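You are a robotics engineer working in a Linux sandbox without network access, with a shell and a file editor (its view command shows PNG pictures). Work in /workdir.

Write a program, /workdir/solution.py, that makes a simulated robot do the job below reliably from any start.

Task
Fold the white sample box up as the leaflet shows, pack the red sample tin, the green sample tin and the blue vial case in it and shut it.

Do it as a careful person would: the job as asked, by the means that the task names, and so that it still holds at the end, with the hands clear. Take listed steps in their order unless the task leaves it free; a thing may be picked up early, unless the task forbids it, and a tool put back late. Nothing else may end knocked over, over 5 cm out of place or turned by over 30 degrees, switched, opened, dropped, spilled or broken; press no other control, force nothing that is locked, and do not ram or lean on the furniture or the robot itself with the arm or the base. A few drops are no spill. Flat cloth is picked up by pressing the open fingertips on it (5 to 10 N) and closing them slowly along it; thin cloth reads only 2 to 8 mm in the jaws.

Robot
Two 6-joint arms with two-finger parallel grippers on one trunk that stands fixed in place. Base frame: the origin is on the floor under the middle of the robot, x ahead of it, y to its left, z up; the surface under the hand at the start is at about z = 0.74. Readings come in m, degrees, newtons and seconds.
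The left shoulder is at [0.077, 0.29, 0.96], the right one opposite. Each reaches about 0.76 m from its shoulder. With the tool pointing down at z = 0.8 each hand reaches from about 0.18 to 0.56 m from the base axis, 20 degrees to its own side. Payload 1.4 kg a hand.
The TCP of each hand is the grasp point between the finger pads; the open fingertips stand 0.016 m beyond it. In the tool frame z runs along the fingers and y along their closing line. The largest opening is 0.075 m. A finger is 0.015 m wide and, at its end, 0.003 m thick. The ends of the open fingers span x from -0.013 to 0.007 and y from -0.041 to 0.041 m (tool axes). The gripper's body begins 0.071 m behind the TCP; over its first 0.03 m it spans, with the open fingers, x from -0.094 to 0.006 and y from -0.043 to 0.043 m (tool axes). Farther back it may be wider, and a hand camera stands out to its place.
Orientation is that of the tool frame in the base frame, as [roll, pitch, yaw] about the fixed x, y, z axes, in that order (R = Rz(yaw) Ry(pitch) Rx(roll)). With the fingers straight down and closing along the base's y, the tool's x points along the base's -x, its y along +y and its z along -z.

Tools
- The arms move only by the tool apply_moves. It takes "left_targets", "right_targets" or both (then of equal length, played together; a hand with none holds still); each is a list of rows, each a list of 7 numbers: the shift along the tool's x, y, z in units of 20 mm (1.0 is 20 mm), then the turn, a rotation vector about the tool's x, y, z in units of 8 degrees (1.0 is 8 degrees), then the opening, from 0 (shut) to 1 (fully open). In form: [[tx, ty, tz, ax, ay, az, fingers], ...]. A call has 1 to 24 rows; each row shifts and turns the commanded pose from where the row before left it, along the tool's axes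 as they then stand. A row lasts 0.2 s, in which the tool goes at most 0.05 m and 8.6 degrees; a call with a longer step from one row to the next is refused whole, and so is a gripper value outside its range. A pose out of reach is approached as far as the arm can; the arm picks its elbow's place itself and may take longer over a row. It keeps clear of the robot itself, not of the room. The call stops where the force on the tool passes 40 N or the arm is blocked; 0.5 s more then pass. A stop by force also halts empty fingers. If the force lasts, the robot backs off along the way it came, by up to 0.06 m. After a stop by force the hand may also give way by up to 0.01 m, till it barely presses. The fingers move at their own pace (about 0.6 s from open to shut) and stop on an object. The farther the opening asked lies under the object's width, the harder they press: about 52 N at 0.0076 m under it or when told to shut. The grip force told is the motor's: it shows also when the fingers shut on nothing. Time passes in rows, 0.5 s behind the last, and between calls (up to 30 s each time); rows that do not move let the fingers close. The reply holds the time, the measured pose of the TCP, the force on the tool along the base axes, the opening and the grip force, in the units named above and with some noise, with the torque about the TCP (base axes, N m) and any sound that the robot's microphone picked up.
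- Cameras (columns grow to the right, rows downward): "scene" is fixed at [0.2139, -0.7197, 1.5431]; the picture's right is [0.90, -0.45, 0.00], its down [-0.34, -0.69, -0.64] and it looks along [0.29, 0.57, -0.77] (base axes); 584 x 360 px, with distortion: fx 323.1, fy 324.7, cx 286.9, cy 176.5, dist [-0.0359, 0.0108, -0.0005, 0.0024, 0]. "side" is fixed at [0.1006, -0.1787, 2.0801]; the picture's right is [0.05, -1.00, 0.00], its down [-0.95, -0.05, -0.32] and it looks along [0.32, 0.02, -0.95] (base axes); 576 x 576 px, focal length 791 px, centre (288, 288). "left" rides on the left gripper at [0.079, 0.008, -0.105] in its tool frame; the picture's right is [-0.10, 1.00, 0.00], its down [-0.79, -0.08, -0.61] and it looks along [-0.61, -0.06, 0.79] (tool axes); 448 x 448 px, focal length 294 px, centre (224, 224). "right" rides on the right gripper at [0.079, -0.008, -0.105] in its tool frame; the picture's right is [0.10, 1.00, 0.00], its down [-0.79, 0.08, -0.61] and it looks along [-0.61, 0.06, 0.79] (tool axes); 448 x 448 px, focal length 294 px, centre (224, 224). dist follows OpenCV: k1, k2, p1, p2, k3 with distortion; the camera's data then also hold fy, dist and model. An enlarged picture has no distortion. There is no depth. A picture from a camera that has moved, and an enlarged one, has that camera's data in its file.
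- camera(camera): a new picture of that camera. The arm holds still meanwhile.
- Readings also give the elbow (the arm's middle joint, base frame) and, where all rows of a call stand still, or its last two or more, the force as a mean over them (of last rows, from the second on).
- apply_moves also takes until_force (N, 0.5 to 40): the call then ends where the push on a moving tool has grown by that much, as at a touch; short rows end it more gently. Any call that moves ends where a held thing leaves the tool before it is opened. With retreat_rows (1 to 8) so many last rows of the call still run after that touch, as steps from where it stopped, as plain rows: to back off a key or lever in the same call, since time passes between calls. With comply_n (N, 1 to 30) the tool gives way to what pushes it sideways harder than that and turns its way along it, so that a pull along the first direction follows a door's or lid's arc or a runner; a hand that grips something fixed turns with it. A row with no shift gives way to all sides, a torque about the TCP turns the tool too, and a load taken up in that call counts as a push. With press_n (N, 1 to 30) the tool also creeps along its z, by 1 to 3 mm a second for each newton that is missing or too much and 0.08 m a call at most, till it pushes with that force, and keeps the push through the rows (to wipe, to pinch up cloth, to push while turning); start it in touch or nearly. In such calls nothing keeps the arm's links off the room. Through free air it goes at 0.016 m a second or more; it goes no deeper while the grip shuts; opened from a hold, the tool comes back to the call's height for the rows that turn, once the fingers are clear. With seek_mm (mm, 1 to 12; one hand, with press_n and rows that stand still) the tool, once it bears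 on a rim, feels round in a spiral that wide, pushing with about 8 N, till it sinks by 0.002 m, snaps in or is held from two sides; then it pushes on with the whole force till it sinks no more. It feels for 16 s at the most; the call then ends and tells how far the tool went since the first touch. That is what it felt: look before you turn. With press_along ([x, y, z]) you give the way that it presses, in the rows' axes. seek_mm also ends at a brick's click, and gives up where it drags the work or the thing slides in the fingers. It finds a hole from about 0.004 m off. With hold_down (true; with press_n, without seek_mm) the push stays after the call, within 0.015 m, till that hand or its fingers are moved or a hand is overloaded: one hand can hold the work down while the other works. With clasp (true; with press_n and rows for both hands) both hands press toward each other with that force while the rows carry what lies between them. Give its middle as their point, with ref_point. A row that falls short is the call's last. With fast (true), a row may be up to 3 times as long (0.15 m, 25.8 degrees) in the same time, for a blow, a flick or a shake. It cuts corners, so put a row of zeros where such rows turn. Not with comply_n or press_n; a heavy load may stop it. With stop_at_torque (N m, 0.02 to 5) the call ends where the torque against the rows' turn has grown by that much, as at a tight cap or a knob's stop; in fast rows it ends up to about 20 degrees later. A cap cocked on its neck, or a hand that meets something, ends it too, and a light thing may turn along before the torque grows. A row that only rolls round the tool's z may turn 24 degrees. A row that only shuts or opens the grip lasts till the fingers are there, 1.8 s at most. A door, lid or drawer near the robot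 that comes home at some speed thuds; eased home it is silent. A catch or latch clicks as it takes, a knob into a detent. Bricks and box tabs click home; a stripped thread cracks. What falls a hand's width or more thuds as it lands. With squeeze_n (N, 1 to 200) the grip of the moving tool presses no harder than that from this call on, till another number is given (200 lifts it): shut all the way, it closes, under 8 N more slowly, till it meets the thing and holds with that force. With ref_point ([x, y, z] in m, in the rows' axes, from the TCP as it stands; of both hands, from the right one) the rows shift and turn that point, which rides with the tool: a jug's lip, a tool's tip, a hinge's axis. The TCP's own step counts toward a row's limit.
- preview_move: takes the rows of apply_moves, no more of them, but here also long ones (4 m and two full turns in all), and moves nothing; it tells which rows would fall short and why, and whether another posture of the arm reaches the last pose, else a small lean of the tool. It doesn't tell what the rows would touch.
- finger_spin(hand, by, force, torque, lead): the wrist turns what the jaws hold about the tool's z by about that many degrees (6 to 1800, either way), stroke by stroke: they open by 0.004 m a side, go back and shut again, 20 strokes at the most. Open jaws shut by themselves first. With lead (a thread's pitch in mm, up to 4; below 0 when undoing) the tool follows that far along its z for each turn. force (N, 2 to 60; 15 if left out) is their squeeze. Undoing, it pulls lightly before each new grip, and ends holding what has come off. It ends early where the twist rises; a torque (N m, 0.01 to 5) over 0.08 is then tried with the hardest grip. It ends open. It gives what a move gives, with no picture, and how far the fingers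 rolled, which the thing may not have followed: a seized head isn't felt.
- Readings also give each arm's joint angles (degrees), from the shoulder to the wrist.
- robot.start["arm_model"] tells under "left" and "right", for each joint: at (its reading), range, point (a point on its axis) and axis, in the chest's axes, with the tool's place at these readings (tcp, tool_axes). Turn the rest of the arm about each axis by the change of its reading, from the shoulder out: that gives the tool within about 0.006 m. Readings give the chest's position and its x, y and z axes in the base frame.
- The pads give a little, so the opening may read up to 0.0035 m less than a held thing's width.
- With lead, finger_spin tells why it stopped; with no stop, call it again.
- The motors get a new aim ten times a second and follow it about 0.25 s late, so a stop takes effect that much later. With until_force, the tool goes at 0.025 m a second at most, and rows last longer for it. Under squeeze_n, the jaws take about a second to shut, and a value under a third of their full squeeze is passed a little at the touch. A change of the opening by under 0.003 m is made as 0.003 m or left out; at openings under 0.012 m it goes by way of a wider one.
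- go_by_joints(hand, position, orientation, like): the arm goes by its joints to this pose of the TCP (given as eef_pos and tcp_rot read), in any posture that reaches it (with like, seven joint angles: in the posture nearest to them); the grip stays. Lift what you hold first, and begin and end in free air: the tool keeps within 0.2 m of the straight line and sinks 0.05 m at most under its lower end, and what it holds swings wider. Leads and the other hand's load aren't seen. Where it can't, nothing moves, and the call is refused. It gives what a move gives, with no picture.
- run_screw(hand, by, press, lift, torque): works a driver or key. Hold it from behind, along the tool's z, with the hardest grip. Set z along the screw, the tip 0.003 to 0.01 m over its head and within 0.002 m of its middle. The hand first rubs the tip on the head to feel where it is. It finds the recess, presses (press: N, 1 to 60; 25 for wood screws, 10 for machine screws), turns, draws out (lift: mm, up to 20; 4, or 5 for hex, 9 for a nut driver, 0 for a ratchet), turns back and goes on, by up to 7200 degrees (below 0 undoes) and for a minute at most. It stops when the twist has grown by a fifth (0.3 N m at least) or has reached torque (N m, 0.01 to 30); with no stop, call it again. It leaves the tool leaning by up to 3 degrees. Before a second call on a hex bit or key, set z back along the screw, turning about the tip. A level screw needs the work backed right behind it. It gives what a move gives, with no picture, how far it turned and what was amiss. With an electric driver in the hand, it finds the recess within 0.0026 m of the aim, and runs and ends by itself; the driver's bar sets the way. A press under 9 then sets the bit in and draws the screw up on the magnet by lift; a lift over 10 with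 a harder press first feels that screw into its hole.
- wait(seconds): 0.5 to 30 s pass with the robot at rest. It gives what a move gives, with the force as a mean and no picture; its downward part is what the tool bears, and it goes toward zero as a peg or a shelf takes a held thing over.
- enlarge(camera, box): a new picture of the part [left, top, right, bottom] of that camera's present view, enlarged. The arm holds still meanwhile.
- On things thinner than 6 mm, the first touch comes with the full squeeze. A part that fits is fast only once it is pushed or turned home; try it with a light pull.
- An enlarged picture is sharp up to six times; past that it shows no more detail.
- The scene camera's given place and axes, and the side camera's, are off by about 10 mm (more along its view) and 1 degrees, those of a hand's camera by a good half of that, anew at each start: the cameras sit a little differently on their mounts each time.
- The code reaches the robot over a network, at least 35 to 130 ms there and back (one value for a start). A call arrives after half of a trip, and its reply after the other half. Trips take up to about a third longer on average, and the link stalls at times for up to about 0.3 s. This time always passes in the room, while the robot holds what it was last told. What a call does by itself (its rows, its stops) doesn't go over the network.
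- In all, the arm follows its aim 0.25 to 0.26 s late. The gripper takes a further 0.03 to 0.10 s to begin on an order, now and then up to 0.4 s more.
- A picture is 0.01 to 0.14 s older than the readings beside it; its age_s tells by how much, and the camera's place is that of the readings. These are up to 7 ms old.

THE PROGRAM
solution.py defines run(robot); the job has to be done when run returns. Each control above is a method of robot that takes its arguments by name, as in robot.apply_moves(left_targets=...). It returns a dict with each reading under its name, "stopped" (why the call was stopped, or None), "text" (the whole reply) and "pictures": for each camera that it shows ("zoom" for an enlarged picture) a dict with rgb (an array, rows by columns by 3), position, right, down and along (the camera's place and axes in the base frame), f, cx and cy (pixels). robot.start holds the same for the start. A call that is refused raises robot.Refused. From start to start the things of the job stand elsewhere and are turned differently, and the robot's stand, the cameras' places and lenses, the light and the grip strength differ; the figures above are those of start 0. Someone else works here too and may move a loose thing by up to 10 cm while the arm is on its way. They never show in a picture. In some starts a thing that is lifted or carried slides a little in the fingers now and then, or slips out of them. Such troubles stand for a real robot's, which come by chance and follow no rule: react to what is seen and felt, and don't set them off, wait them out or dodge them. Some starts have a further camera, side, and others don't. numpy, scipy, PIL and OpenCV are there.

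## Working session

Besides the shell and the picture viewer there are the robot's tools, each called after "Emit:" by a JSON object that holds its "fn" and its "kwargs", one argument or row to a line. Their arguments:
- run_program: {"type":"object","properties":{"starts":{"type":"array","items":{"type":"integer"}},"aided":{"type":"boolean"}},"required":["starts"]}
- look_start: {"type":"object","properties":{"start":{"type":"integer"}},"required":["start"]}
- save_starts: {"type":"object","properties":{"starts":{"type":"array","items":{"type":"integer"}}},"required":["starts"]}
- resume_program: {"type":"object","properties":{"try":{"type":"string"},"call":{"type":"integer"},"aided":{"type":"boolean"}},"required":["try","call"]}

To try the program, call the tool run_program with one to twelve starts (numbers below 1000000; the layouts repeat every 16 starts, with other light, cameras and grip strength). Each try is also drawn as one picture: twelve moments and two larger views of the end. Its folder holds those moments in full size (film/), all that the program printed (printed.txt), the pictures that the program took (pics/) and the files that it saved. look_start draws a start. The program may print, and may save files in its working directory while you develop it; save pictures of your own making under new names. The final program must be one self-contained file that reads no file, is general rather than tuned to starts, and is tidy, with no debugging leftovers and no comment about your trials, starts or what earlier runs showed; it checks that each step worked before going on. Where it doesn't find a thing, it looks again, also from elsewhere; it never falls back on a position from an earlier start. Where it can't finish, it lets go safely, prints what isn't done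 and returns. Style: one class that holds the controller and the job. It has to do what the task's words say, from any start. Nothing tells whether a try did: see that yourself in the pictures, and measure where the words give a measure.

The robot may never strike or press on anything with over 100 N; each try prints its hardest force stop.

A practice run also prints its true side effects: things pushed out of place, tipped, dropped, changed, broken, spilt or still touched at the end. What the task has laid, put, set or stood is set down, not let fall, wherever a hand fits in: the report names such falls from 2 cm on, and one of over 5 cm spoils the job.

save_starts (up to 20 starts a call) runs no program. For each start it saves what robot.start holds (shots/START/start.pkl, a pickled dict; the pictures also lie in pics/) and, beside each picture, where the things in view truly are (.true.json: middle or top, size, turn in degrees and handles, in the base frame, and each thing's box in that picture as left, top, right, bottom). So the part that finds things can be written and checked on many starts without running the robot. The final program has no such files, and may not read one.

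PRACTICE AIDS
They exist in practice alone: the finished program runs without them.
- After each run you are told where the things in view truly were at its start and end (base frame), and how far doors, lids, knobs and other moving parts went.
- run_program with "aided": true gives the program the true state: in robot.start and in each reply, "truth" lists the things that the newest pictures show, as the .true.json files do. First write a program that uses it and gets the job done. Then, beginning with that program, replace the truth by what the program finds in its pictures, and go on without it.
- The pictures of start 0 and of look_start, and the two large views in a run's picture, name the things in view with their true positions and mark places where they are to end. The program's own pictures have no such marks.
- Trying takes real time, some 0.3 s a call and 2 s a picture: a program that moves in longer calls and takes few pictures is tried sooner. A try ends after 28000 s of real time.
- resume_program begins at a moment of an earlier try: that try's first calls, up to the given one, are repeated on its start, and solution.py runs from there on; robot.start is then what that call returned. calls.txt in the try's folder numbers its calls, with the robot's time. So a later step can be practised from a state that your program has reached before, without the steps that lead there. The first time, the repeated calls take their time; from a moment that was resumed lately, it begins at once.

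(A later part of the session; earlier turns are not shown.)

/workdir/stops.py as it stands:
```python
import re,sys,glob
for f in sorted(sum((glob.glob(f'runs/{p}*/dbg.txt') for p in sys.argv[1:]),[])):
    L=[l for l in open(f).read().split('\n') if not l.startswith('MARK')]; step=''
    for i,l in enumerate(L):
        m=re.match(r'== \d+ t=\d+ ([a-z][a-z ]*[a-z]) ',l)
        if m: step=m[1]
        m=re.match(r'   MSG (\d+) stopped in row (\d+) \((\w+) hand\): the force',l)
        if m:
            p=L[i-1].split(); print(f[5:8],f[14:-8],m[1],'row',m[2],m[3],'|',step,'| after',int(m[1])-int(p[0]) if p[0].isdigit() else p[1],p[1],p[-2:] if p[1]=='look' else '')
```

```bash
cd /workdir && cat src/a_geom.py src/c_ctl.py
```

```text
"""Folds the sample box, packs the two tins and the vial case in it and shuts it.

All work is planned in the box's frame, in millimetres and degrees: X across the box (away from
the robot), Y toward the front wall, Z up from the table. The arms' readings are several degrees
off, so each hand is calibrated on the way by fitting a model of the box to its camera's pictures.
"""
import re
from collections import namedtuple
from contextlib import suppress
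from functools import partial
from itertools import product
from types import SimpleNamespace as Record

import cv2
import numpy as np
from scipy.ndimage import map_coordinates
from scipy.optimize import least_squares
from scipy.spatial.transform import Rotation

LEFT, RIGHT = 'left', 'right'
OTHER = {LEFT: RIGHT, RIGHT: LEFT}


def vec(*values):
    return np.array(values, float)


def rot(vector):
    """Matrix of a rotation vector in degrees."""
    return cv2.Rodrigues(np.radians(np.array(vector, float)))[0]


def rotvec(matrix):
    """Rotation vector of a matrix, in degrees."""
    return np.degrees(Rotation.from_matrix(matrix).as_rotvec())


def rx(angle):
    return rot((angle, 0, 0))


def ry(angle):
    return rot((0, angle, 0))


def rz(angle):
    return rot((0, 0, angle))


def sin(angle):
    return np.sin(np.radians(angle))


def cos(angle):
    return np.cos(np.radians(angle))


def norm(vector):
    return float(np.linalg.norm(vector))


# ---------------------------------------------------------------- the arms

JOINTS = [0, 1, 3, 4, 5, 6]                     # the third of the seven readings is no joint
USUAL_TORQUES = vec(0, 10.5, 4.8, .3, 0, 0)     # of the arm's weight, N m
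DEAD_BAND = vec(.33, 1.3, .75, .62, .65, .65)   # lag of each joint by friction, degrees
LOADED_BAND = vec(0, .1, 0, 0, 0, 0)            # and what each further N m adds to it
STIFFNESS = np.radians(vec(80, 80, 80, 10, 10, 10))  # of each joint's servo, N m a degree
TIP = vec(0, 0, 16)                             # the fingers' end, from the TCP
FULL_OPENING = 75.
DOWN = np.diag([-1., 1, -1])
UP = vec(0, 0, 1)


def tool(yaw=0, lean=0, toward=0):
    """Tool turned by yaw about the vertical, its fingers leant to point toward an azimuth."""
    return rz(toward) @ ry(-lean) @ rz(yaw - toward) @ DOWN


def push(x=0, y=0, z=0, at=(0, 0, 0)):
    """The load (N and N m) of a force that the hand exerts at an offset from the fingers' end."""
    return np.r_[x, y, z, np.cross(at, (x, y, z)) / 1000]


def landing(place, load):
    """Stations that bring the fingers down gently on a place and then build up a load."""
    return [*(place + height * UP for height in (14, 10, 7, 5, 3, 1.5, 0)),
            *((None, None, None, load * part) for part in (.04, .08, .13, .2, .35, 1))]


def make_chain(model, chest):
    axes = np.array(model['axis'])[JOINTS]
    return Record(at=np.array(model['at'])[JOINTS], range=np.array(model['range'])[JOINTS].T,
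                  points=(np.array(model['point'])[JOINTS] + chest) * 1000,
                  axes=axes / np.linalg.norm(axes, axis=1)[:, None],
                  tcp=(np.array(model['tcp']) + chest) * 1000,
                  turn=Rotation.from_matrix(np.array(model['tool_axes']).T).as_matrix())


def forward(chain, q):
    """TCP, tool axes, Jacobian (mm and degrees per degree) and the joints' places."""
    turn, shift, points, axes = np.eye(3), np.zeros(3), np.zeros((6, 3)), np.zeros((6, 3))
    for i, angle in enumerate(q - chain.at):
        points[i], axes[i] = turn @ chain.points[i] + shift, turn @ chain.axes[i]
        turn = turn @ rot(chain.axes[i] * angle)
        shift = points[i] - turn @ chain.points[i]
    tcp = turn @ chain.tcp + shift
    return tcp, turn @ chain.turn, np.vstack([np.radians(np.cross(axes, tcp - points)).T, axes.T]), points


def inverse(chain, tcp, turn, q, slack=0):
    """Joint angles near q for a pose, and by how many millimetres they miss it."""
    weight = vec(1, 1, 1, 3, 3, 3)
    for _ in range(40):
        place, axes, jacobian, _ = forward(chain, q)
        error = np.r_[tcp - place, rotvec(turn @ axes.T)] * weight
        if np.abs(error).max() < .01:
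            break
        jacobian = jacobian * weight[:, None]
        step = np.linalg.solve(jacobian.T @ jacobian + .02 * np.eye(6), jacobian.T @ error)
        q = np.clip(q + step * min(1, 10 / np.abs(step).max()), chain.range[0] - slack, chain.range[1] + slack)
    return q, norm(error)


def gravity_torques(chain, q):
    """Rough weight torque on each joint (N m); the joints' flex and play follow it."""
    tcp, turn, jacobian, points = forward(chain, q)
    masses = [(1, 1.3, points[1:3].mean(0)), (2, 1., points[2:4].mean(0)), (3, .45, points[3:5].mean(0)),
              (4, .4, points[5]), (5, .6, tcp + turn @ vec(-40, 0, -90))]
    return np.array([sum(np.cross(place - points[j], vec(0, 0, -.00981 * mass)) @ jacobian[3:, j]
                         for link, mass, place in masses if link >= j) for j in range(6)])


# ---------------------------------------------------------------- the box

CARD = 3.


def set_angle(peak):
    """The angle that a crease keeps after it was held at peak for some seconds."""
    return max(.62 * peak - 6, min(peak, 6))


def mirrored(half):
    return half + [(-x, y) for x, y in half[::-1]]


def make_panels():
    """Each panel of the flat blank: parent, hinge point, hinge axis, outline, the outline's creases."""
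    panels = {
        'base': (None, (0, 0), (1, 0), mirrored([(86.5, -81.6), (86.5, 81.6)]), (0, 1, 2, 3)),
        'front': ('base', (0, 81.6), (1, 0), mirrored([(86.4, 81.6), (87.9, 86.5), (87.9, 130.6)]), (0, 2, 4, 5)),
        'top': ('front', (0, 130.6), (1, 0), mirrored([(83.5, 130.6), (83.5, 137.5)]), (1, 3)),
        'inner': ('top', (0, 137.5), (1, 0), mirrored([(83.5, 137.5), (80.6, 183.9), (65.1, 183.9), (63.1, 186.9),
                                                       (32.2, 186.9), (30, 183.9)]), (2, 4, 6, 8, 11)),
        'back': ('base', (0, -81.6), (-1, 0), mirrored([(86.3, -130.6), (86.3, -81.6)]), (1, 3)),
        'lid': ('back', (0, -130.6), (-1, 0), mirrored([(82.3, -283.2), (82.3, -130.6)]), (0, 1, 2, 3)),
        'flap': ('lid', (0, -283.2), (-1, 0), mirrored([(65, -323.3), (76.9, -283.2)]), (1,))}
    pairs = {
        'side': ('base', (86.5, 0), (0, -1), [(86.5, -78.2), (135.8, -78.2), (135.8, 78.2), (86.5, 78.2)], (0, 2, 3)),
        'front ear': ('side', (0, 78.2), (1, 0),
                      [(90, 78.2), (133.7, 78.2), (133.7, 117.8), (123.5, 137.8), (90, 137.8)], (0,)),
        'back ear': ('side', (0, -78.2), (-1, 0),
                     [(90, -78.2), (90, -134.3), (123.4, -134.3), (133.7, -114.5), (133.7, -78.2)], (4,)),
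        'wing': ('lid', (82.3, 0), (0, -1), [(82.3, -137.4), (82.3, -276.4), (122.9, -260.2), (122.9, -182),
                                             (114.7, -165.4), (106.6, -152.9), (97.3, -143.2), (89.6, -138.4)], (0,))}
    for name, (parent, hinge, axis, outline, creases) in pairs.items():
        for sign, which in ((1, 'far '), (-1, 'near ')):
            panels[which + name] = (which + parent if parent == 'side' else parent, (sign * hinge[0], hinge[1]),
                                    (axis[0], sign * axis[1]), [(sign * x, y) for x, y in outline], creases)
    return panels


PANELS = make_panels()
NAMES = list(PANELS)
SLOTS = [[(s * 29.6, 72.5), (s * 65.8, 72.5), (s * 65.8, 77), (s * 29.6, 77)] for s in (1, -1)]
HULLS = {name: cv2.convexHull(np.array(panel[3], np.float32))[:, 0].astype(float) for name, panel in PANELS.items()}


# The panels that are lifted from the table: where on the crease, which way they lie from it and how far, and the
# slant of the hand that brings one fingertip down to the table while the other stands on the card.
CREASES = {'far side': ((86.5, -45), 0, 49.3, -2), 'near side': ((-86.5, -35), 180, 49.3, -3.5),
           'far wing': ((82.3, -222), 0, 40.6, -2.3), 'near wing': ((-82.3, -222), 180, 40.6, -3.5),
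           'inner': ((-10, 137.5), 90, 46.4, -2), 'flap': ((0, -283.2), -90, 40.1, -2)}


def panel_frames(folds):
    """For each panel the turn and shift that take its flat coordinates to the box's."""
    frames = {'base': (np.eye(3), np.zeros(3))}
    for name in NAMES[1:]:
        parent, hinge, axis = PANELS[name][:3]
        turn, shift = frames[parent]
        hinge, fold = vec(*hinge, CARD / 2), rot(vec(*axis, 0) * folds.get(name, 0))
        frames[name] = turn @ fold, shift + turn @ (hinge - fold @ hinge)
    return frames


def winding(outline):
    edges = np.roll(outline, -1, 0) - outline
    return edges, np.sign(np.sum(outline[:, 0] * edges[:, 1] - outline[:, 1] * edges[:, 0]))


def make_samples(gap=4.):
    """Points on the edges: panel, x, y, tangent, normal into the card, and the panel whose fold makes it an edge."""
    corners = {('top', 1): 'inner', ('top', 3): 'top',
               ('lid', 0): 'far wing', ('lid', 2): 'near wing', ('lid', 3): 'flap'}
    samples = []
    for k, name in enumerate(NAMES):
        loops = [(*PANELS[name][3:], 1)] + [(slot, (), -1) for slot in SLOTS if name == 'base']
        for outline, creases, sense in loops:
            outline = np.array(outline, float)
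            edges, sign = winding(outline)
            for i, edge in enumerate(edges):
                count, along, fold = max(1, round(norm(edge) / gap)), edge / norm(edge), corners.get((name, i))
                inward = along[::-1] * (-1, 1) * sign * sense
                first = outline[i] - inward * CARD / 2 * bool(fold)
                samples += [(k, *(first + edge * (j + .5) / count), *along, *inward, NAMES.index(fold or 'base'))
                            for j in range(count) if fold or i not in creases]
    return np.array(samples)


SAMPLES = make_samples()


def inside(hull, points):
    edges, sign = winding(hull)
    offsets = points[:, None] - hull
    return (sign * (edges[:, 0] * offsets[..., 1] - edges[:, 1] * offsets[..., 0]) > 0).all(1)


# ---------------------------------------------------------------- the controller and the job

# Each arm's error in the joints, true less read, as five terms a joint: zero offset, flex, drag by friction,
# play, and a rest that fades with the posture. The estimate holds the box's x, y, z and yaw before them.
ERROR_MEAN = np.r_[np.zeros(12), np.full(6, -.12), np.zeros(12)]
ERROR_SPREAD = np.r_[1.5, 2.5, 3, 3, 2.5, 2, .01, .08, .2, .8, .7, .1, np.full(6, .07),
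                     .01, .01, .01, .3, .5, .7, .2, .15, .2, .3, .35, .3]
SEARCH = [vec(x, y) for x in range(-100, 101, 25) for y in range(-100, 101, 25) if np.hypot(x, y) < 115]
MOST_STRAIN = 85.   # a command much farther from the hand than this counts as a blocked arm
STRETCHED = 46      # with the elbow straighter than this, the hand drifts from its readings for seconds after a move
STRAIGHTEST = 26    # and it is kept from getting straighter than this

PARKED = {LEFT: vec(310, 300, 900), RIGHT: vec(330, -330, 900)}
BEHIND_LID = vec(0, -280, 100)
LIFTED = 0, 9, 13, 17, 21, 25   # the folds at which the back wall may stay once the lid has been lifted
OVERVIEW = vec(0, 110, 190), tool(0, 50, -90), 0    # from here the left camera sees the whole box with its lid
SHOULDER = vec(77, 290)     # the left one, from above
# From where the left camera seeks the items (base frame), and the row in which they wait while the box is folded.
VANTAGES = [vec(300, 130, 960), vec(385, 30, 930), vec(400, 240, 950), vec(250, 260, 950), vec(320, -60, 915)]
WAITING_ROW = 250
OVER_WALLS = 75     # at this height an item clears the walls even if it has slid down in the fingers
FREE_DEPTH = 592    # the leaflet stands beyond this x
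# The room that the flat blank and the fingers at its edges take up.
ROOM = np.array(mirrored([(90, -345), (180, -260), (180, 0), (150, 20), (150, 150), (100, 205)]), np.float32)
# The ways to pinch a flat panel: the tilt added to its slant, and how far inside the crease the inner fingertip ends.
BITES = np.array([(0, -1), (1, -2.5), (-1, -.7)])
# Where the left hand holds the card down, how it is turned, and its force.
ON_BASE, ON_LID = ((0, 60), tool(0, 30, -70), 17), ((0, -150), tool(0, 32, -75), 23)
# How each lifted panel is swept: at which spot of its crease, with what turn and opening of the tool, how far the
# pushing fingertip stays from the card, the lean that the tool adds, the fold to reach, the force added for the ears,
# the fold to keep, and how the card is held meanwhile.
Sweep = namedtuple('Sweep', 'spot turn opening offset lean peak extra least holder')
SWEEPS = {'near side': Sweep((-86.5, -40), tool(85, 8, 0), 70, 1, 0, 154, 9, 85, ON_BASE),
          'far side': Sweep((86.5, -45), tool(0, 18, 50), 0, 8, 20, 160, 9, 85, ON_BASE),
          'near wing': Sweep((-82.3, -215), tool(85, 17, 60), 70, 1, 0, 161, 0, 92, ON_LID),
          'far wing': Sweep((82.3, -205), tool(0, 18, 50), 0, 8, 20, 160, 0, 92, ON_LID),
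          'flap': Sweep((0, -283.2), tool(0, 10, 90), 0, 3, 0, 116, 0, 58, ON_LID)}
# The panels of the double front wall, and where along it and with what turn the left hand rolls it.
WALL, ROLL_X, ROLL_TURN = ('front', 'top', 'inner'), -58, tool(0, 26, 180)


class Mishap(Exception):
    """A step went wrong; it may be tried again."""


class BoxJob:
    def __init__(self, robot):
        self.robot, self.state, self.cameras = robot, robot.start, list(robot.start['pictures'])
        self.mean = np.r_[0, 0, TABLE, 0, ERROR_MEAN, ERROR_MEAN]
        self.cov = np.diag(np.r_[15, 15, 3, 2, ERROR_SPREAD, ERROR_SPREAD] ** 2)
        self.folds = {name: 0. for name in NAMES[1:]}
        self.arms, self.items, self.edge, self.berth, self.held = {}, {}, None, None, None
        self.round, self.stopped, self.lost, self.taken_from = 0, False, False, None
        for k, hand in enumerate((LEFT, RIGHT)):
            chain = make_chain(robot.start['arm_model'][hand], vec(*robot.start['chest position']))
            self.arms[hand] = Record(chain=chain, terms=slice(4 + 30 * k, 34 + 30 * k), drag=np.zeros(6),
                                     seen_at=chain.at, mount=None, tips=[None, None], eye=None,
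                                     opening=FULL_OPENING, holds=None)
            self.find_mount(hand, make_view(robot.start['pictures'][hand]))
            self.resync(hand)

    # ------------------------------------------------------------ readings

    def call(self, control, **arguments):
        reply = getattr(self.robot, control)(**arguments)
        if 'left_eef_pos' in reply:
            self.state = reply
        return reply

    def read_pose(self, hand):
        return (vec(*self.state[hand + '_eef_pos']) * 1000,
                Rotation.from_euler('xyz', self.state[hand + '_tcp_rot'], degrees=True).as_matrix())

    def width(self, hand):
        return self.state[hand + '_width'] * 1000

    def grip(self, hand):
        return self.state[hand + '_grip_force']

    def read_joints(self, hand):
        angles = vec(*self.state[hand + '_joint angles'])[JOINTS]
< truncated lines 312-380 >
... / norm(axis)) @ turn
        excess = q - np.clip(q, arm.chain.range[0] + error + 1, arm.chain.range[1] + error - 1)
        if miss > 3 or np.abs(excess).max() > 8:
            raise Mishap('a pose is out of reach')
        for _ in range(3 * excess.any()):   # at a joint's limit the tool's turn gives way, not its place
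            tcp, turn, jacobian, _ = forward(arm.chain, q - excess)
            q[:3] += np.linalg.lstsq(jacobian[:3, :3], place - turn @ TIP - tcp, rcond=.05)[0]
        q = q - excess
        force, torque = load.reshape(2, 3) @ self.box_frame()[1].T
        jacobian = forward(arm.chain, q)[2]
        strain = (np.degrees(jacobian[:3]).T @ force / 1000
                  + jacobian[3:].T @ (torque + np.cross(turn @ TIP, force) / 1000)) / STIFFNESS
        strain *= MOST_STRAIN / max(norm(jacobian[:3] @ strain), MOST_STRAIN)
        q = q - self.error_terms(arm, q - error) @ self.mean[arm.terms]
        change = q - arm.q + .1 * (strain - arm.strain)
        arm.load, arm.strain = load, strain
        arm.drag, arm.q = np.clip(arm.drag + np.sign(change) * np.maximum(np.abs(change) - .02, 0) / .08, -1, 1), q
        friction = DEAD_BAND + LOADED_BAND * (np.abs(gravity_torques(arm.chain, q)) - USUAL_TORQUES)
        return forward(arm.chain, np.clip(q + strain + friction * arm.drag + arm.trim, *arm.chain.range))[:2]

    def posture(self, hand, place, turn):
        """The true joint angles for a pose in the box's frame, and by how many millimetres they miss it."""
        chain, (place, turn) = self.arms[hand].chain, self.to_base(place, turn)
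        return inverse(chain, place - turn @ TIP, turn, chain.at, 30)

    def leeway(self, hand, *stations):
        """By how many degrees the joints stay within their ranges at the worst of these stations."""
        arm, least = self.arms[hand], np.inf
        for station in stations:
            q, miss = self.posture(hand, *station[:2])
            q = q - self.error_terms(arm, q) @ self.mean[arm.terms]
            least = min(least, (q - arm.chain.range[0]).min(), (arm.chain.range[1] - q).min(),
                        q[2] / 2 - 14, 40 - 40 * miss)
        return least

    def move(self, paths, step=25, swing=6, rest=0, mend=None, **options):
        """Takes each hand through its stations (place, turn, opening, load; None keeps one); both pass theirs together.

        With mend, that share of the joints' present lag is added to the commands; without it, such additions fade.
        Returns the replies' text, which tells what was heard.
        """
        before = {hand: Record(**vars(arm)) for hand, arm in self.arms.items()}
        paths = {hand: self.complete(hand, path, max(map(len, paths.values()))) for hand, path in paths.items()}
        for hand in paths if mend else ():
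            arm = self.arms[hand]
            arm.trim = .75 * arm.trim + mend * np.clip(arm.q - self.read_joints(hand), -5, 5)
        try:
            rows, ends = self.plan(paths, step, swing, rest, 1 if mend else .6)
        except Mishap:
            for hand, arm in before.items():
                vars(self.arms[hand]).update(vars(arm))
            raise
        heard = ''
        for first in range(0, ends[-1], 24):
            targets = {hand + '_targets': rows[hand][first:first + 24] for hand in rows}
            reply = self.call('apply_moves', **targets, **options)
            heard += reply['text']
            trouble = reply['stopped'] or next((f'{key}: {reply[key]}' for key in reply if 'out of reach' in key), None)
            if trouble:
                pressing = {hand: [self.aim(hand)]
                            for hand, arm in self.arms.items() if hand not in rows and arm.load.any()}
                for hand in self.arms if reply['stopped'] else rows:
                    self.resync(hand)
                self.stopped, left = True, re.search(r'row (\d+).*left the tool', trouble)
                if not left or self.held:
                    raise Mishap(f'a move was cut short ({trouble})')
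                # The robot also stops where a panel of the box passes out from between the fingers.
                if pressing:
                    self.move(pressing, rest=1)
                done = np.searchsorted(ends[:-1], first + int(left[1]))
                return heard + self.move({hand: path[done + 1:] for hand, path in paths.items()},
                                         step, swing, rest, mend, **options)
        return heard

    def complete(self, hand, path, count):
        """The hand's present aim, then that many stations with nothing left out."""
        stations = [self.aim(hand)]
        for station in [*path, *[()] * (count - len(path))]:
            station = (*(station if isinstance(station, tuple) else (station,)), None, None, None, None)
            stations.append(tuple(old if new is None else new for old, new in zip(stations[-1], station)))
        return stations

    def plan(self, paths, step, swing, rest, fading):
        """Each hand's rows for complete paths, and after how many of them each station is reached."""
        rows, ends = {hand: [] for hand in paths}, []
        for k in range(1, max(map(len, paths.values()))):
            legs = {hand: (path[k - 1], path[k], rotvec(path[k - 1][1].T @ path[k][1])) for hand, path in paths.items()}
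            openings = {hand: path[k][2] for hand, path in paths.items()}
            count = max(int(max(.1, norm(goal[0] - start[0]) / step, norm(turn) / swing,
                                norm(goal[3][:3] - start[3][:3]) / 5) - .02) + 1
                        for start, goal, turn in legs.values())
            for part in np.arange(1, count + 1) / count:
                for hand in paths:
                    self.arms[hand].trim = self.arms[hand].trim * fading
                self.add_rows(rows, openings, {hand: self.command_for(
                    self.arms[hand], start[0] + (goal[0] - start[0]) * part, start[1] @ rot(turn * part),
                    start[3] + (goal[3] - start[3]) * part) for hand, (start, goal, turn) in legs.items()})
            ends.append(max(map(len, rows.values())))
        for _ in range(rest):
            self.add_rows(rows, openings, {hand: self.arms[hand].command for hand in paths})
        return rows, [*ends[:-1], ends[-1] + rest]

    def add_rows(self, rows, openings, poses):
        """Appends to each hand's rows as many as the longest way to these commanded poses needs."""
        ways = {hand: (place - self.arms[hand].command[0], rotvec(self.arms[hand].command[1].T @ turn))
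                for hand, (place, turn) in poses.items()}
        count = max(int(max(norm(shift) / 49, norm(turn) / 8.5)) + 1 for shift, turn in ways.values())
        for hand, (shift, turn) in ways.items():
            arm = self.arms[hand]
            for k in range(count):
                axes = arm.command[1] @ rot(turn * k / count)
                rows[hand].append([*(shift @ axes / count / 20).tolist(), *(turn / count / 8).tolist(),
                                   float(np.clip(openings[hand] / FULL_OPENING, 0, 1))])
            arm.command, arm.opening = poses[hand], openings[hand]

    def clench(self, hand, opening, squeeze=200):
        """Moves the fingers alone and waits till they are there."""
        self.arms[hand].opening = opening
        self.call('apply_moves', **{hand + '_targets': [[0.] * 6 + [opening / FULL_OPENING]]}, squeeze_n=squeeze)

    def travel(self, hand, place, turn, opening, height=85, rest=1):
        """Takes a hand to a pose by way of a height at which it passes over the box."""
        start, before = self.aim(hand)[:2]
        start, above = vec(*start[:2], max(start[2], height)), vec(*place[:2], max(place[2] + 15, height))
        path = [(start, None, None, push()), (above, turn, opening), place + 15 * UP, place + 6 * UP, place]
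        if norm(rotvec(before.T @ turn)) > 100:     # a wide turn has to go the way that the joints can
            q = (self.posture(hand, start, before)[0] + self.posture(hand, above, turn)[0]) / 2
            tcp, halfway = self.to_box(*forward(self.arms[hand].chain, q)[:2])
            middle = tcp + halfway @ TIP
            path.insert(1, (vec(*middle[:2], max(middle[2], (start[2] + above[2]) / 2)), halfway))
        self.move({hand: path}, step=35, swing=8.3, rest=rest)

    # ------------------------------------------------------------ calibration

    def loosen_box(self, shift, turn):
        """Tells the estimate that the box may have moved by about so much."""
        self.cov[:4, :4] += np.diag(vec(shift, shift, 0, turn) ** 2)

    def find_mount(self, hand, view):
        """Notes where the hand's camera is said to sit and, once both open fingertips show, where it truly sits."""
        arm = self.arms[hand]
        if arm.mount is None:
            tcp, turn = self.read_pose(hand)
            arm.mount = Record(eye=(view.eye - tcp) @ turn, turn=turn.T @ view.turn)
        if arm.eye is None and self.width(hand) > 70:
            arm.tips = [find_tip(view, arm.mount, self.width(hand), side) or known
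                        for side, known in zip((-1, 1), arm.tips)]
            arm.eye = find_eye(arm.tips, arm.mount) if all(arm.tips) else None

    def snap(self, hand):
        """A picture of a hand's camera, and the joint angles that the readings gave for it."""
        arm = self.arms[hand]
        if min(arm.q[2], arm.seen_at[2]) < STRETCHED + 4:
            self.call('wait', seconds=2.5)
        view = make_view(self.call('camera', camera=hand)['pictures'][hand])
        self.find_mount(hand, view)
        if arm.eye is None:
            raise Mishap('the camera does not make out its fingertips')
        turn = view.turn @ arm.mount.turn.T
        return view, inverse(arm.chain, view.eye - turn @ arm.mount.eye, turn, self.read_joints(hand), 5)[0]

    def camera_pose(self, hand, q):
        """The axes and the eye of a hand's camera in the base frame."""
        arm = self.arms[hand]
        place, turn = self.true_pose(hand, q)
        return turn @ arm.mount.turn, place + turn @ (arm.eye - TIP)

    def look(self, hand, loose=None, guesses=({},), wide=False):
        """Fits the box to a hand's picture, and so mends the estimate and the loose folds (name: spread).

        The fit sets out from each of the guesses, which are folds that differ from those believed.
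        With wide, the box is also sought all round where that fit explains the picture badly.
        """
        arm, loose = self.arms[hand], loose or {}
        view, q = self.snap(hand)
        view.dark &= own_shape(view, arm.eye, arm.mount.turn, self.width(hand))     # shadows are as dark as the fingers
        rest, kept = np.arange(arm.terms.stop - 6, arm.terms.stop), self.likeness(arm, q) * .9
        self.mean[rest] *= kept
        self.cov[rest] *= kept
        self.cov[:, rest] *= kept
        self.cov[rest, rest] += (1 - kept ** 2) * ERROR_SPREAD[-6:] ** 2
        arm.seen_at = q
        fit = self.fit_box(arm, view, q, self.cov, loose, guesses)
        if wide and len(fit.fitting) < max(25, 1.5 * len(fit.missing)):
            cov = self.cov + np.diag(np.r_[60, 60, 0, 10, np.zeros(60)] ** 2)
            moved = self.fit_box(arm, view, q, cov, loose, guesses[:1], SEARCH)
            fit = moved if moved.score > max(fit.score, 20) + 30 else fit
        fit.view, fit.good = view, len(fit.fitting) > max(25, .6 * len(fit.missing))
        self.lost = not fit.good
        if fit.good:
            self.folds, self.mean, self.cov = fit.folds, fit.mean, fit.new_cov
        return fit

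    def fit_box(self, arm, view, q, cov, loose, guesses, shifts=None):
        """The best fit from these guesses and shifts of the box, with the estimate that follows from it."""
        terms = self.error_terms(arm, q)
        tcp, turn, jacobian, _ = forward(arm.chain, q + terms @ self.mean[arm.terms])
        # How the tool's pose about its TCP, as seen from the box, changes with the estimate.
        effect = np.zeros((6, len(self.mean)))
        effect[:, arm.terms], effect[:3, :3] = jacobian @ terms, -np.eye(3)
        effect[:, 3] = -np.r_[np.radians(np.cross(UP, tcp - self.mean[:3])), UP]
        spread = effect @ cov @ effect.T + np.diag(vec(.3, .3, .3, .1, .1, .1) ** 2)
        root = np.linalg.cholesky(spread)

        def model(folds, x):
            change = root @ x[:6]
            axes = rot(change[3:]) @ turn
            eye, camera = self.to_box(tcp + change[:3] + axes @ arm.eye, axes @ arm.mount.turn)
            return {**folds, **{name: folds[name] + loose[name] * v for name, v in zip(loose, x[6:])}}, camera, eye

        if shifts is None:
            doubt = (2.5 * np.sqrt(np.trace(spread[:3, :3])) + 5 * np.sqrt(np.trace(spread[3:, 3:]))
                     + 2 * max(loose.values(), default=0))
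            reaches = [reach for reach in (70, 50, 30, 20, 14, 8) if reach < doubt + 10]
            starts = [(reaches[k:], np.zeros(6)) for k in range(min(3, len(reaches)))]
        else:
            starts = [((40, 28, 18, 10), np.linalg.solve(root, effect[:, :2] @ shift)) for shift in shifts]
        fit, best = None, -np.inf
        for guess in guesses:
            for reaches, x in starts:
                found = fit_edges(view, partial(model, {**self.folds, **guess}), (*reaches, 5, 3, 3),
                                  np.r_[x, np.zeros(len(loose))])
                missed = sum(support(found, name)[1] for name in guess)
                merit = found.score - 3 * (guess is not guesses[0]) - .5 * missed
                if merit > best:
                    fit, best = found, merit
        gain = cov @ effect.T @ np.linalg.inv(root).T
        fit.mean, fit.new_cov = self.mean + gain @ fit.x[:6], cov - gain @ (np.eye(6) - fit.cov[:6, :6]) @ gain.T
        return fit

    def approach(self, hand, place, turn, opening, loose=None, guesses=({},), height=85):
        """Takes a hand to a place above the box and looks, till it is there by what it sees."""
        for _ in range(3):
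            self.travel(hand, place, turn, opening, height)
            fit = self.look(hand, loose, guesses, wide=not self.arms[OTHER[hand]].load.any())
            if not fit.good:
                raise Mishap('the box is not where it was')
            if norm(self.tip(hand)[0] - place) < 18:
                return fit
            height = place[2]
        raise Mishap('the hand does not get to its place')

    def guesses(self, name, others):
        """Guesses for a fold: as believed, or one of these other angles."""
        return [{name: self.folds[name]}, *({name: fold} for fold in others if abs(fold - self.folds[name]) >= 3)]

    def gauge(self, hand, name, others=(), **loose):
        """Measures a fold, which is as believed or near one of the other angles."""
        if not self.look(hand, {name: 5, **loose}, self.guesses(name, others)).good:
            raise Mishap('the box is not where it was')
        return self.folds[name]
```

```bash
cd /workdir && cat exp/bt.py; cat exp/all.py; cat src/x_dbg.py; head -20 fix1.py
```

```text
WAYS = {'A': (15, 21), 'B': (10, 21), 'C': (10, 14)}
def run(robot):
    s = Dbg.make(robot); s.go(until=10); res = {}
    for k in range(48):
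        key = 'ABC'[k % 3]; f1, f2 = WAYS[key]; name = 'near wing'; hand = RIGHT; skew = 0
        spot, outward, length, slant = CREASES[name]; out, hinge = rz(outward)[:, 0], vec(*spot, CARD); tug = 4
        def station(inset, lean, width, opening=None, force=21, share=1., inward=0):
            along = out * cos(lean) + UP * sin(lean)
            return (hinge - inset * out + along * width / 2, tool((outward + 90) % 180, lean, outward) @ ry(-skew),
                    opening or width, push(*(-force * UP - inward * along), at=-along * width / 2 * share))
        tilt, inset = BITES[0] + (slant, 0); span = length - 2 + inset; stage = 'pre'
        try:
            s.moor(s.berth)
            down = station(10, tilt, length + 15, force=f1, share=.2)
            s.approach(hand, down[0] + 55 * UP, down[1], FULL_OPENING, {name: 3}, height=55)
            stage = 'land'
            s.move({hand: [(down[0] + 25 * UP, *down[1:3]), *landing(down[0], down[3])]}, step=15)
            stage = 'close'
            s.move({hand: [station(min(10, width - length + 2), tilt, width, force=f1, share=.2) for width in np.linspace(length + 15, span, 6)[1:]]}, rest=1)
            stage = 'open'
            s.move({hand: [station(inset, tilt, span, span + 4, f2, share=.7)]}, rest=1)
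            stage = 'bite'
            s.move({hand: [station(inset, tilt, span, span - 8, share=.7, inward=tug)]}, rest=4, squeeze_n=12)
            s.trace(hand, 'bite ' + key); stage = 'release'
            res.setdefault(key, []).append(f'{s.width(hand):.0f}' + ('' if s.width(hand) > length - 7.5 and s.grip(hand) > 4 else '!')); lean = 0
            s.move({hand: [station(inset, lean, span, span - 8, 12), (), station(inset, lean, span + 3, span + 4, 10), station(inset, lean, span + 6, span + 11, 10)]}, rest=1)
            free = station(inset, lean, span + 6, span + 11, 0)
            s.move({hand: [free, free[0] + 16 * UP, (down[0] + 55 * UP, down[1], FULL_OPENING)]}, step=30, swing=8, rest=1, squeeze_n=200)
            s.loosen_box(4, 1)
        except Mishap as m:
            res.setdefault(key, []).append(stage.upper() if 'force' in str(m) else '?'); s.recover()
    for k in sorted(res): print(k, *res[k])


def run(robot):
    Dbg.make(robot).go()


np.set_printoptions(precision=1, suppress=True, linewidth=200)
TRUE_NAMES = {'right side': 'near side', 'left side': 'far side', 'right back ear': 'near back ear', 'left back ear': 'far back ear',
  'right front ear': 'near front ear', 'left front ear': 'far front ear', 'front wall': 'front', 'wall top': 'top', 'inner wall': 'inner',
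  'back wall': 'back', 'lid': 'lid', 'right lid wing': 'near wing', 'left lid wing': 'far wing', 'lid flap': 'flap'}
def log(*a):
    with open('dbg.txt', 'a') as f: print(*a, file=f)
def short(n): return ''.join(w[0] for w in n.split()) if ' ' in n else n
class Dbg(BoxJob):
    n = 0; truth = None
    def call(s, control, **k):
        r = BoxJob.call(s, control, **k); s.n += 1; s.truth = r.get('truth', s.truth)
        if 'left_eef_pos' in r:
            for l in r['text'].split('\n'):
                if l.strip() and not l.startswith(('time_s', 'left_', 'right_', 'chest', 'left joints', 'right joints', 'stops so far')): log('   MSG', s.n, l[:200])
            if control == 'apply_moves':
                with open('joints.txt', 'a') as f:
                    for h, a in s.arms.items():
                        if h+'_targets' in k: print(s.n, int(h == RIGHT), *np.round(np.r_[a.q, s.read_joints(h)-a.q, a.drag, a.strain, a.trim], 3), file=f)
        return r
    def mark(s, tag):
        import pickle
        d = {k: v for k, v in s.__dict__.items() if k not in ('robot', 'state', 'v0')}
        d['pics0'] = {c: {k: (np.zeros(np.shape(v), np.uint8) if k == 'rgb' else v) for k, v in p.items()} for c, p in getattr(s, 'pics0', None).items()}
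        d['state0'] = {k: v for k, v in s.state.items() if k != 'pictures'}
        pickle.dump(d, open(f'mark_{tag}.pkl', 'wb')); log(f'MARK {tag} call {s.n} t={s.state["time_s"]:.0f}')
    @classmethod
    def make(c, robot):
        if 'SAVED' not in globals():
            s = c(robot); s.pics0 = robot.start['pictures']; return s
        import pickle, base64, zlib
        s = c.__new__(c); s.__dict__.update(pickle.loads(zlib.decompress(base64.b64decode(SAVED)))); s.robot = robot; s.state = robot.start
        for a in s.arms.values(): a.trim = getattr(a, 'trim', np.zeros(6))
        s.round = 0; s.stopped = s.lost = False
        if not hasattr(s, 'berth'): s.berth = s.mean[:2].copy()
        if 'left_eef_pos' not in s.state: s.call('wait', seconds=.5)
        return s
    def tfolds(s):
        return {TRUE_NAMES.get(t['name'][17:], t['name'][17:]): t['now'] for t in s.truth or [] if 'now' in t and t['name'].startswith('white sample box')}
    def tbox(s):
        for t in s.truth or []:
            if t['name'] == 'white sample box': return vec(t['centre'][0]*1000, t['centre'][1]*1000, t['centre'][2]*1000-1.5, (t['yaw'] % 360)-180, t['tilt'])
    def from_truth(s):
        s.truth = s.truth or s.robot.start['truth']; b = s.tbox(); s.mean[[0, 1, 3]] = b[[0, 1, 3]]; s.folds.update(s.tfolds())
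        s.cov[:4, :] = 0; s.cov[:, :4] = 0; s.cov[:4, :4] = np.diag(vec(1, 1, .5, .5)**2)
    def ang(s):
        b = s.tbox(); o = ' '.join(f'{short(k)}={v:.0f}' for k, v in sorted(s.tfolds().items()) if abs(v) > .7 and (abs(v-89.6) > 1.5 or k in ('lid', 'back', 'flap')))
        return o + ('' if b is None else f' | d {b[:4]-s.mean[:4]} t{b[4]:.0f}'.replace('  ', ' '))
    def say(s, h, tag=''):
        p, R = s.tip(h); a = s.aim(h)
        log(s.n, tag, h[0], p, 'e', p-a[0], 'r', rotvec(R@a[1].T), 'F', vec(*s.state[h+'_wrist_force'])@s.box_frame()[1], 'w', round(s.state[h+'_width']*1000, 1), 'g', round(s.state[h+'_grip_force']), s.ang())
    def look(s, h, loose=None, guesses=({},), wide=False):
        import pickle
        pickle.dump((h, loose, guesses, {k: v for k, v in s.__dict__.items() if k in ('mean', 'cov', 'folds', 'arms')}, {k: v for k, v in s.state.items() if k != 'pictures'}), open(f'look{s.n+1:03d}.pkl', 'wb'))
        p0, R0 = s.tip(h); f = BoxJob.look(s, h, loose, guesses, wide)
        if f is None: log(s.n, 'look', h, 'no eye'); return f
        p, R = s.tip(h)
        log(s.n, 'look', h[0], 'ok' if f.good else 'BAD', len(f.fitting), '-', len(f.missing), 'dp', p-p0, 'dr', rotvec(R@R0.T), ' '.join(f'{short(k)}={s.folds[k]:.0f}{support(f, k)}' for k in loose or {}))
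        im = cv2.resize(np.ascontiguousarray(f.view.rgb[..., ::-1]), None, fx=2, fy=2, interpolation=cv2.INTER_CUBIC)
        T, E = s.camera_pose(h, s.arms[h].seen_at); E, T = s.to_box(E, T); m = match_edges(f.view, f.folds, T, E, 3)
        for pts, col, r in ((project(f.view, (edge_points(panel_frames(f.folds), E, m.shown)[0]-E)@T), (0, 0, 255), 6), (m.pixels, (0, 255, 0), 4)):
            for u in pts: cv2.circle(im, tuple(int(round(a)) for a in ((u+.5)*2-.5)*4), r, col, -1, cv2.LINE_AA, 2)
        cv2.imwrite(f'fit{s.n:03d}.jpg', im)
        return f
    def zoom(s, cam, p=(0, 0, 20), size=330):
        v = make_view(s.pics0[cam]) if not hasattr(s, 'v0') or cam not in s.v0 else s.v0[cam]
        s.v0 = {**getattr(s, 'v0', {}), cam: v}
        c = (s.to_base(vec(*p), np.eye(3))[0]-v.eye)@v.turn; uv = project(v, c); r = size/2*v.focal[0]/c[2]; uv = np.clip(uv, r, v.size-r)
        return s.call('enlarge', camera=cam, box=[int(uv[0]-r), int(uv[1]-r), int(uv[0]+r), int(uv[1]+r)])
    def titem(s, n):
        for t in s.truth or []:
            if t['name'] == n: return vec(t['centre'][0]*1000, t['centre'][1]*1000, t['centre'][2]*1000-750.5, t['yaw'], t['tilt'])
    def trace(s, h, tag):
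        if h is None:
            log('==', s.n, f't={s.state["time_s"]:.0f}', tag, s.ang())
            if tag.startswith('MISHAP'): print(' ', s.n, s.last, tag[:150])
            elif tag == getattr(s, 'last', None): print(' ', s.n, 'again:', tag)
            else: s.last = tag
        elif isinstance(tag, dict):
            log(s.n, 'items', *(f'{n[0]} {f.place} y{f.yaw%180:.0f} m{f.misfit:.1f} T{s.titem(n)};' for n, f in tag.items() if f))
        else: s.say(h, tag)
    def go(s, until=None):
        try:
            if not hasattr(s, 'todo'):
                for h in s.arms: s.take_over(h)
                g = s.steps()
                for _ in range(2):
                    what, step, *a = next(g); s.attempt(what, step, *a)
                s.todo = [(k+2, what, step.__name__, a) for k, (what, step, *a) in enumerate(g)]
                log('edge', s.edge, 'route', s.plan_route())
            while s.todo and s.todo[0][0] != until:
                k, what, step, a = s.todo[0]; s.mark(k); s.last = None
                s.attempt(what, getattr(s, step), *a); s.todo.pop(0)
            s.mark(until or 'end')
            print('DONE', f't={s.state["time_s"]:.0f}', s.ang())
        except (RuntimeError, s.robot.Refused) as trouble:
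            print('FAILED', s.n, getattr(s, 'todo', [[0]])[0][0], trouble, s.ang())
        if until is None:
            with suppress(Mishap, s.robot.Refused): s.recover(); s.park(RIGHT)
def sub(k, a, b):
    import glob
    f = glob.glob(f'src/{k}_*.py')[0]; s = open(f).read(); assert s.count(a) == 1, (f, a, s.count(a)); open(f, 'w').write(s.replace(a, b))
sub('a', """    corners = {('top', 1): 'inner', ('top', 3): 'top', ('lid', 0): 'far wing', ('lid', 2): 'near wing',
               ('lid', 3): 'flap'}""", """    corners = {('top', 1): 'inner', ('top', 3): 'top',
               ('lid', 0): 'far wing', ('lid', 2): 'near wing', ('lid', 3): 'flap'}""")
sub('b', "An open fingertip and the way in which the hand's camera sees it, in the tool's frame; None unless it stands out.",
    "An open fingertip and the hand camera's ray to it, in the tool's frame; None unless it stands out.")
sub('b', """        fingers = [i for i in range(1, count) if 0 < stats[i, 1] < len(grid) - 56
                   and stats[i, 1] + stats[i, 3] == len(grid)]""", """        fingers = [i for i in range(1, count)
                   if 0 < stats[i, 1] < len(grid) - 56 and stats[i, 1] + stats[i, 3] == len(grid)]""")
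sub('b', """            ray = mount.turn @ np.r_[(pixel + (grid[0] + column / 4) * across + grid[top] * down
                                      - view.centre) / view.focal, 1]""", """            seen = pixel + (grid[0] + column / 4) * across + grid[top] * down
            ray = mount.turn @ np.r_[(seen - view.centre) / view.focal, 1]""")
sub('b', """    return Record(index=index[hit], face=face[hit], normal=outward[hit],
                  pixels=(pixels + offset[:, None] * outward)[hit],
""", """    return Record(index=index[hit], face=face[hit], normal=outward[hit],
                  pixels=(pixels + offset[:, None] * outward)[hit], expected=pixels,
""")
sub('b', "(profile[:, reach] > .33)], expected=pixels)", "(profile[:, reach] > .33)])")
```

```bash
cd /workdir && python3 stops.py 09 | head -60; python3 stops.py 08 | head -60
```

```text
090 144 46 row 8 right | slide the blank along the table | after 2 look ['0.2', '0.1]']
090 145 34 row 6 right | raise the near side | after 1 roll 
090 145 193 row 24 left | break the crease of the inner wall | after 1 bite 
090 150 99 row 2 right | break the crease of the near wing | after 4 look ['nw=1(47,', '0)']
094 200 89 row 5 right | draw the box within reach | after 2 look ['-0.', ']']
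094 205 47 row 6 right | draw the blank near | after 2 look ['-0.1', '0.1]']
094 206 29 row 9 right | draw the blank near | after 2 look ['-0.', '0.1]']
094 208 38 row 8 right | draw the blank near | after 2 look ['0.', ']']
094 212 407 row 2 left | pack the red sample tin | after 1 set 
094 213 108 row 3 right | break the crease of the near side | after 2 look ['ns=2(39,', '0)']
094 213 129 row 4 right | break the crease of the near wing | after 2 look ['nw=1(47,', '0)']
095 203 22 row 9 right | slide | after 2 look ['0.2', '-0.1]']
095 203 98 row 10 right | slide | after 2 look ['-0.', '-0.2]']
095 203 174 row 10 right | slide | after 2 look ['0.', '-0.1]']
095 203 250 row 6 right | slide | after 2 look ['-0.', '-0.1]']
095 211 22 row 5 right | slide | after 2 look ['-0.', ']']
095 211 96 row 5 right | slide | after 2 look ['0.', '-0.1]']
095 213 15 row 6 right | slide | after 2 look ['-0.', '-0.1]']
095 213 174 row 9 right | slide | after 2 look ['0.', '-0.1]']
096 116 343 row 2 right | break the crease of the near side | after 4 look ['nw=0(47,', '0)']
096 116 394 row 2 right | break the crease of the near side | after 4 look ['nw=0(47,', '0)']
096 127 144 row 5 right | break the crease of the near side | after 2 look ['nw=2(47,', '0)']
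096 127 307 row 2 right | break the crease of the near side | after 4 look ['nw=2(47,', '0)']
096 127 407 row 3 right | break the crease of the near side | after 4 look ['nw=2(47,', '0)']
096 150 107 row 2 right | break the crease of the near side | after 4 look ['nw=1(47,', '0)']
096 150 157 row 5 right | break the crease of the near side | after 2 look ['nw=2(47,', '0)']
096 150 199 row 5 right | break the crease of the near side | after 2 look ['nw=2(47,', '0)']
096 150 259 row 1 right | break the crease of the near side | after 4 look ['nw=2(47,', '0)']
096 150 287 row 3 right | break the crease of the near side | after 4 look ['nw=2(47,', '0)']
096 213 119 row 4 right | break the crease of the near side | after 2 look ['ns=2(39,', '0)']
096 213 236 row 5 right | break the crease of the near side | after 2 look ['nw=3(47,', '0)']
096 213 264 row 1 right | break the crease of the near side | after 4 look ['nw=3(47,', '0)']
096 213 292 row 2 right | break the crease of the near side | after 4 look ['nw=3(47,', '0)']
096 213 440 row 3 right | break the crease of the near side | after 4 look ['nw=3(47,', '0)']
096 213 500 row 2 right | break the crease of the near side | after 4 look ['nw=3(47,', '0)']
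084 114 35 row 6 right | slide the blank to the left | after 2 look ['0.2', '0.1]']
084 116 73 row 6 right | raise the near side | after 2 look ['ns=-2(39,', '0)']
084 116 83 row 3 right | raise the near side | after 2 look ['ns=-2(39,', '0)']
084 116 134 row 2 right | break the crease of the near wing | after 4 look ['nw=-1(47,', '0)']
087 121 48 row 14 right | slide the blank to the left | after 2 look ['-0.1', '0.2]']
087 121 178 row 5 left | break the crease of the inner wall | after 2 look ['inner=0(63,', '0)']
087 122 223 row 3 right | fold in the near front ear | after 2 look ['nfe=-40(26,', '7)']
087 123 28 row 6 right | draw the blank near | after 2 look ['0.2', '-0.1]']
087 125 44 row 9 right | slide the blank to the left | after 2 look ['0.2', '0.2]']
087 126 84 row 2 right | break the crease of the near wing | after 4 look ['nw=0(47,', '0)']
087 127 75 row 1 right | break the crease of the near wing | after 4 look ['nw=1(47,', '0)']
087 133 63 row 6 right | draw the blank near | after 2 look ['-0.', '-0.3]']
087 133 85 row 16 right | slide the blank to the left | after 2 look ['0.', ']']
088 10 58 row 5 right | draw the blank near | after 2 look ['0.', ']']
088 50 29 row 11 right | draw the blank near | after 2 look ['0.3', '-0.2]']
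088 7 20 row 5 right | draw the blank near | after 2 look ['0.1', '0.1]']
089 145 34 row 2 right | raise the near side | after 1 roll 
089 145 79 row 2 right | break the crease of the near wing | after 1 roll 
089 145 211 row 2 left | break the crease of the inner wall | after 1 roll 
```

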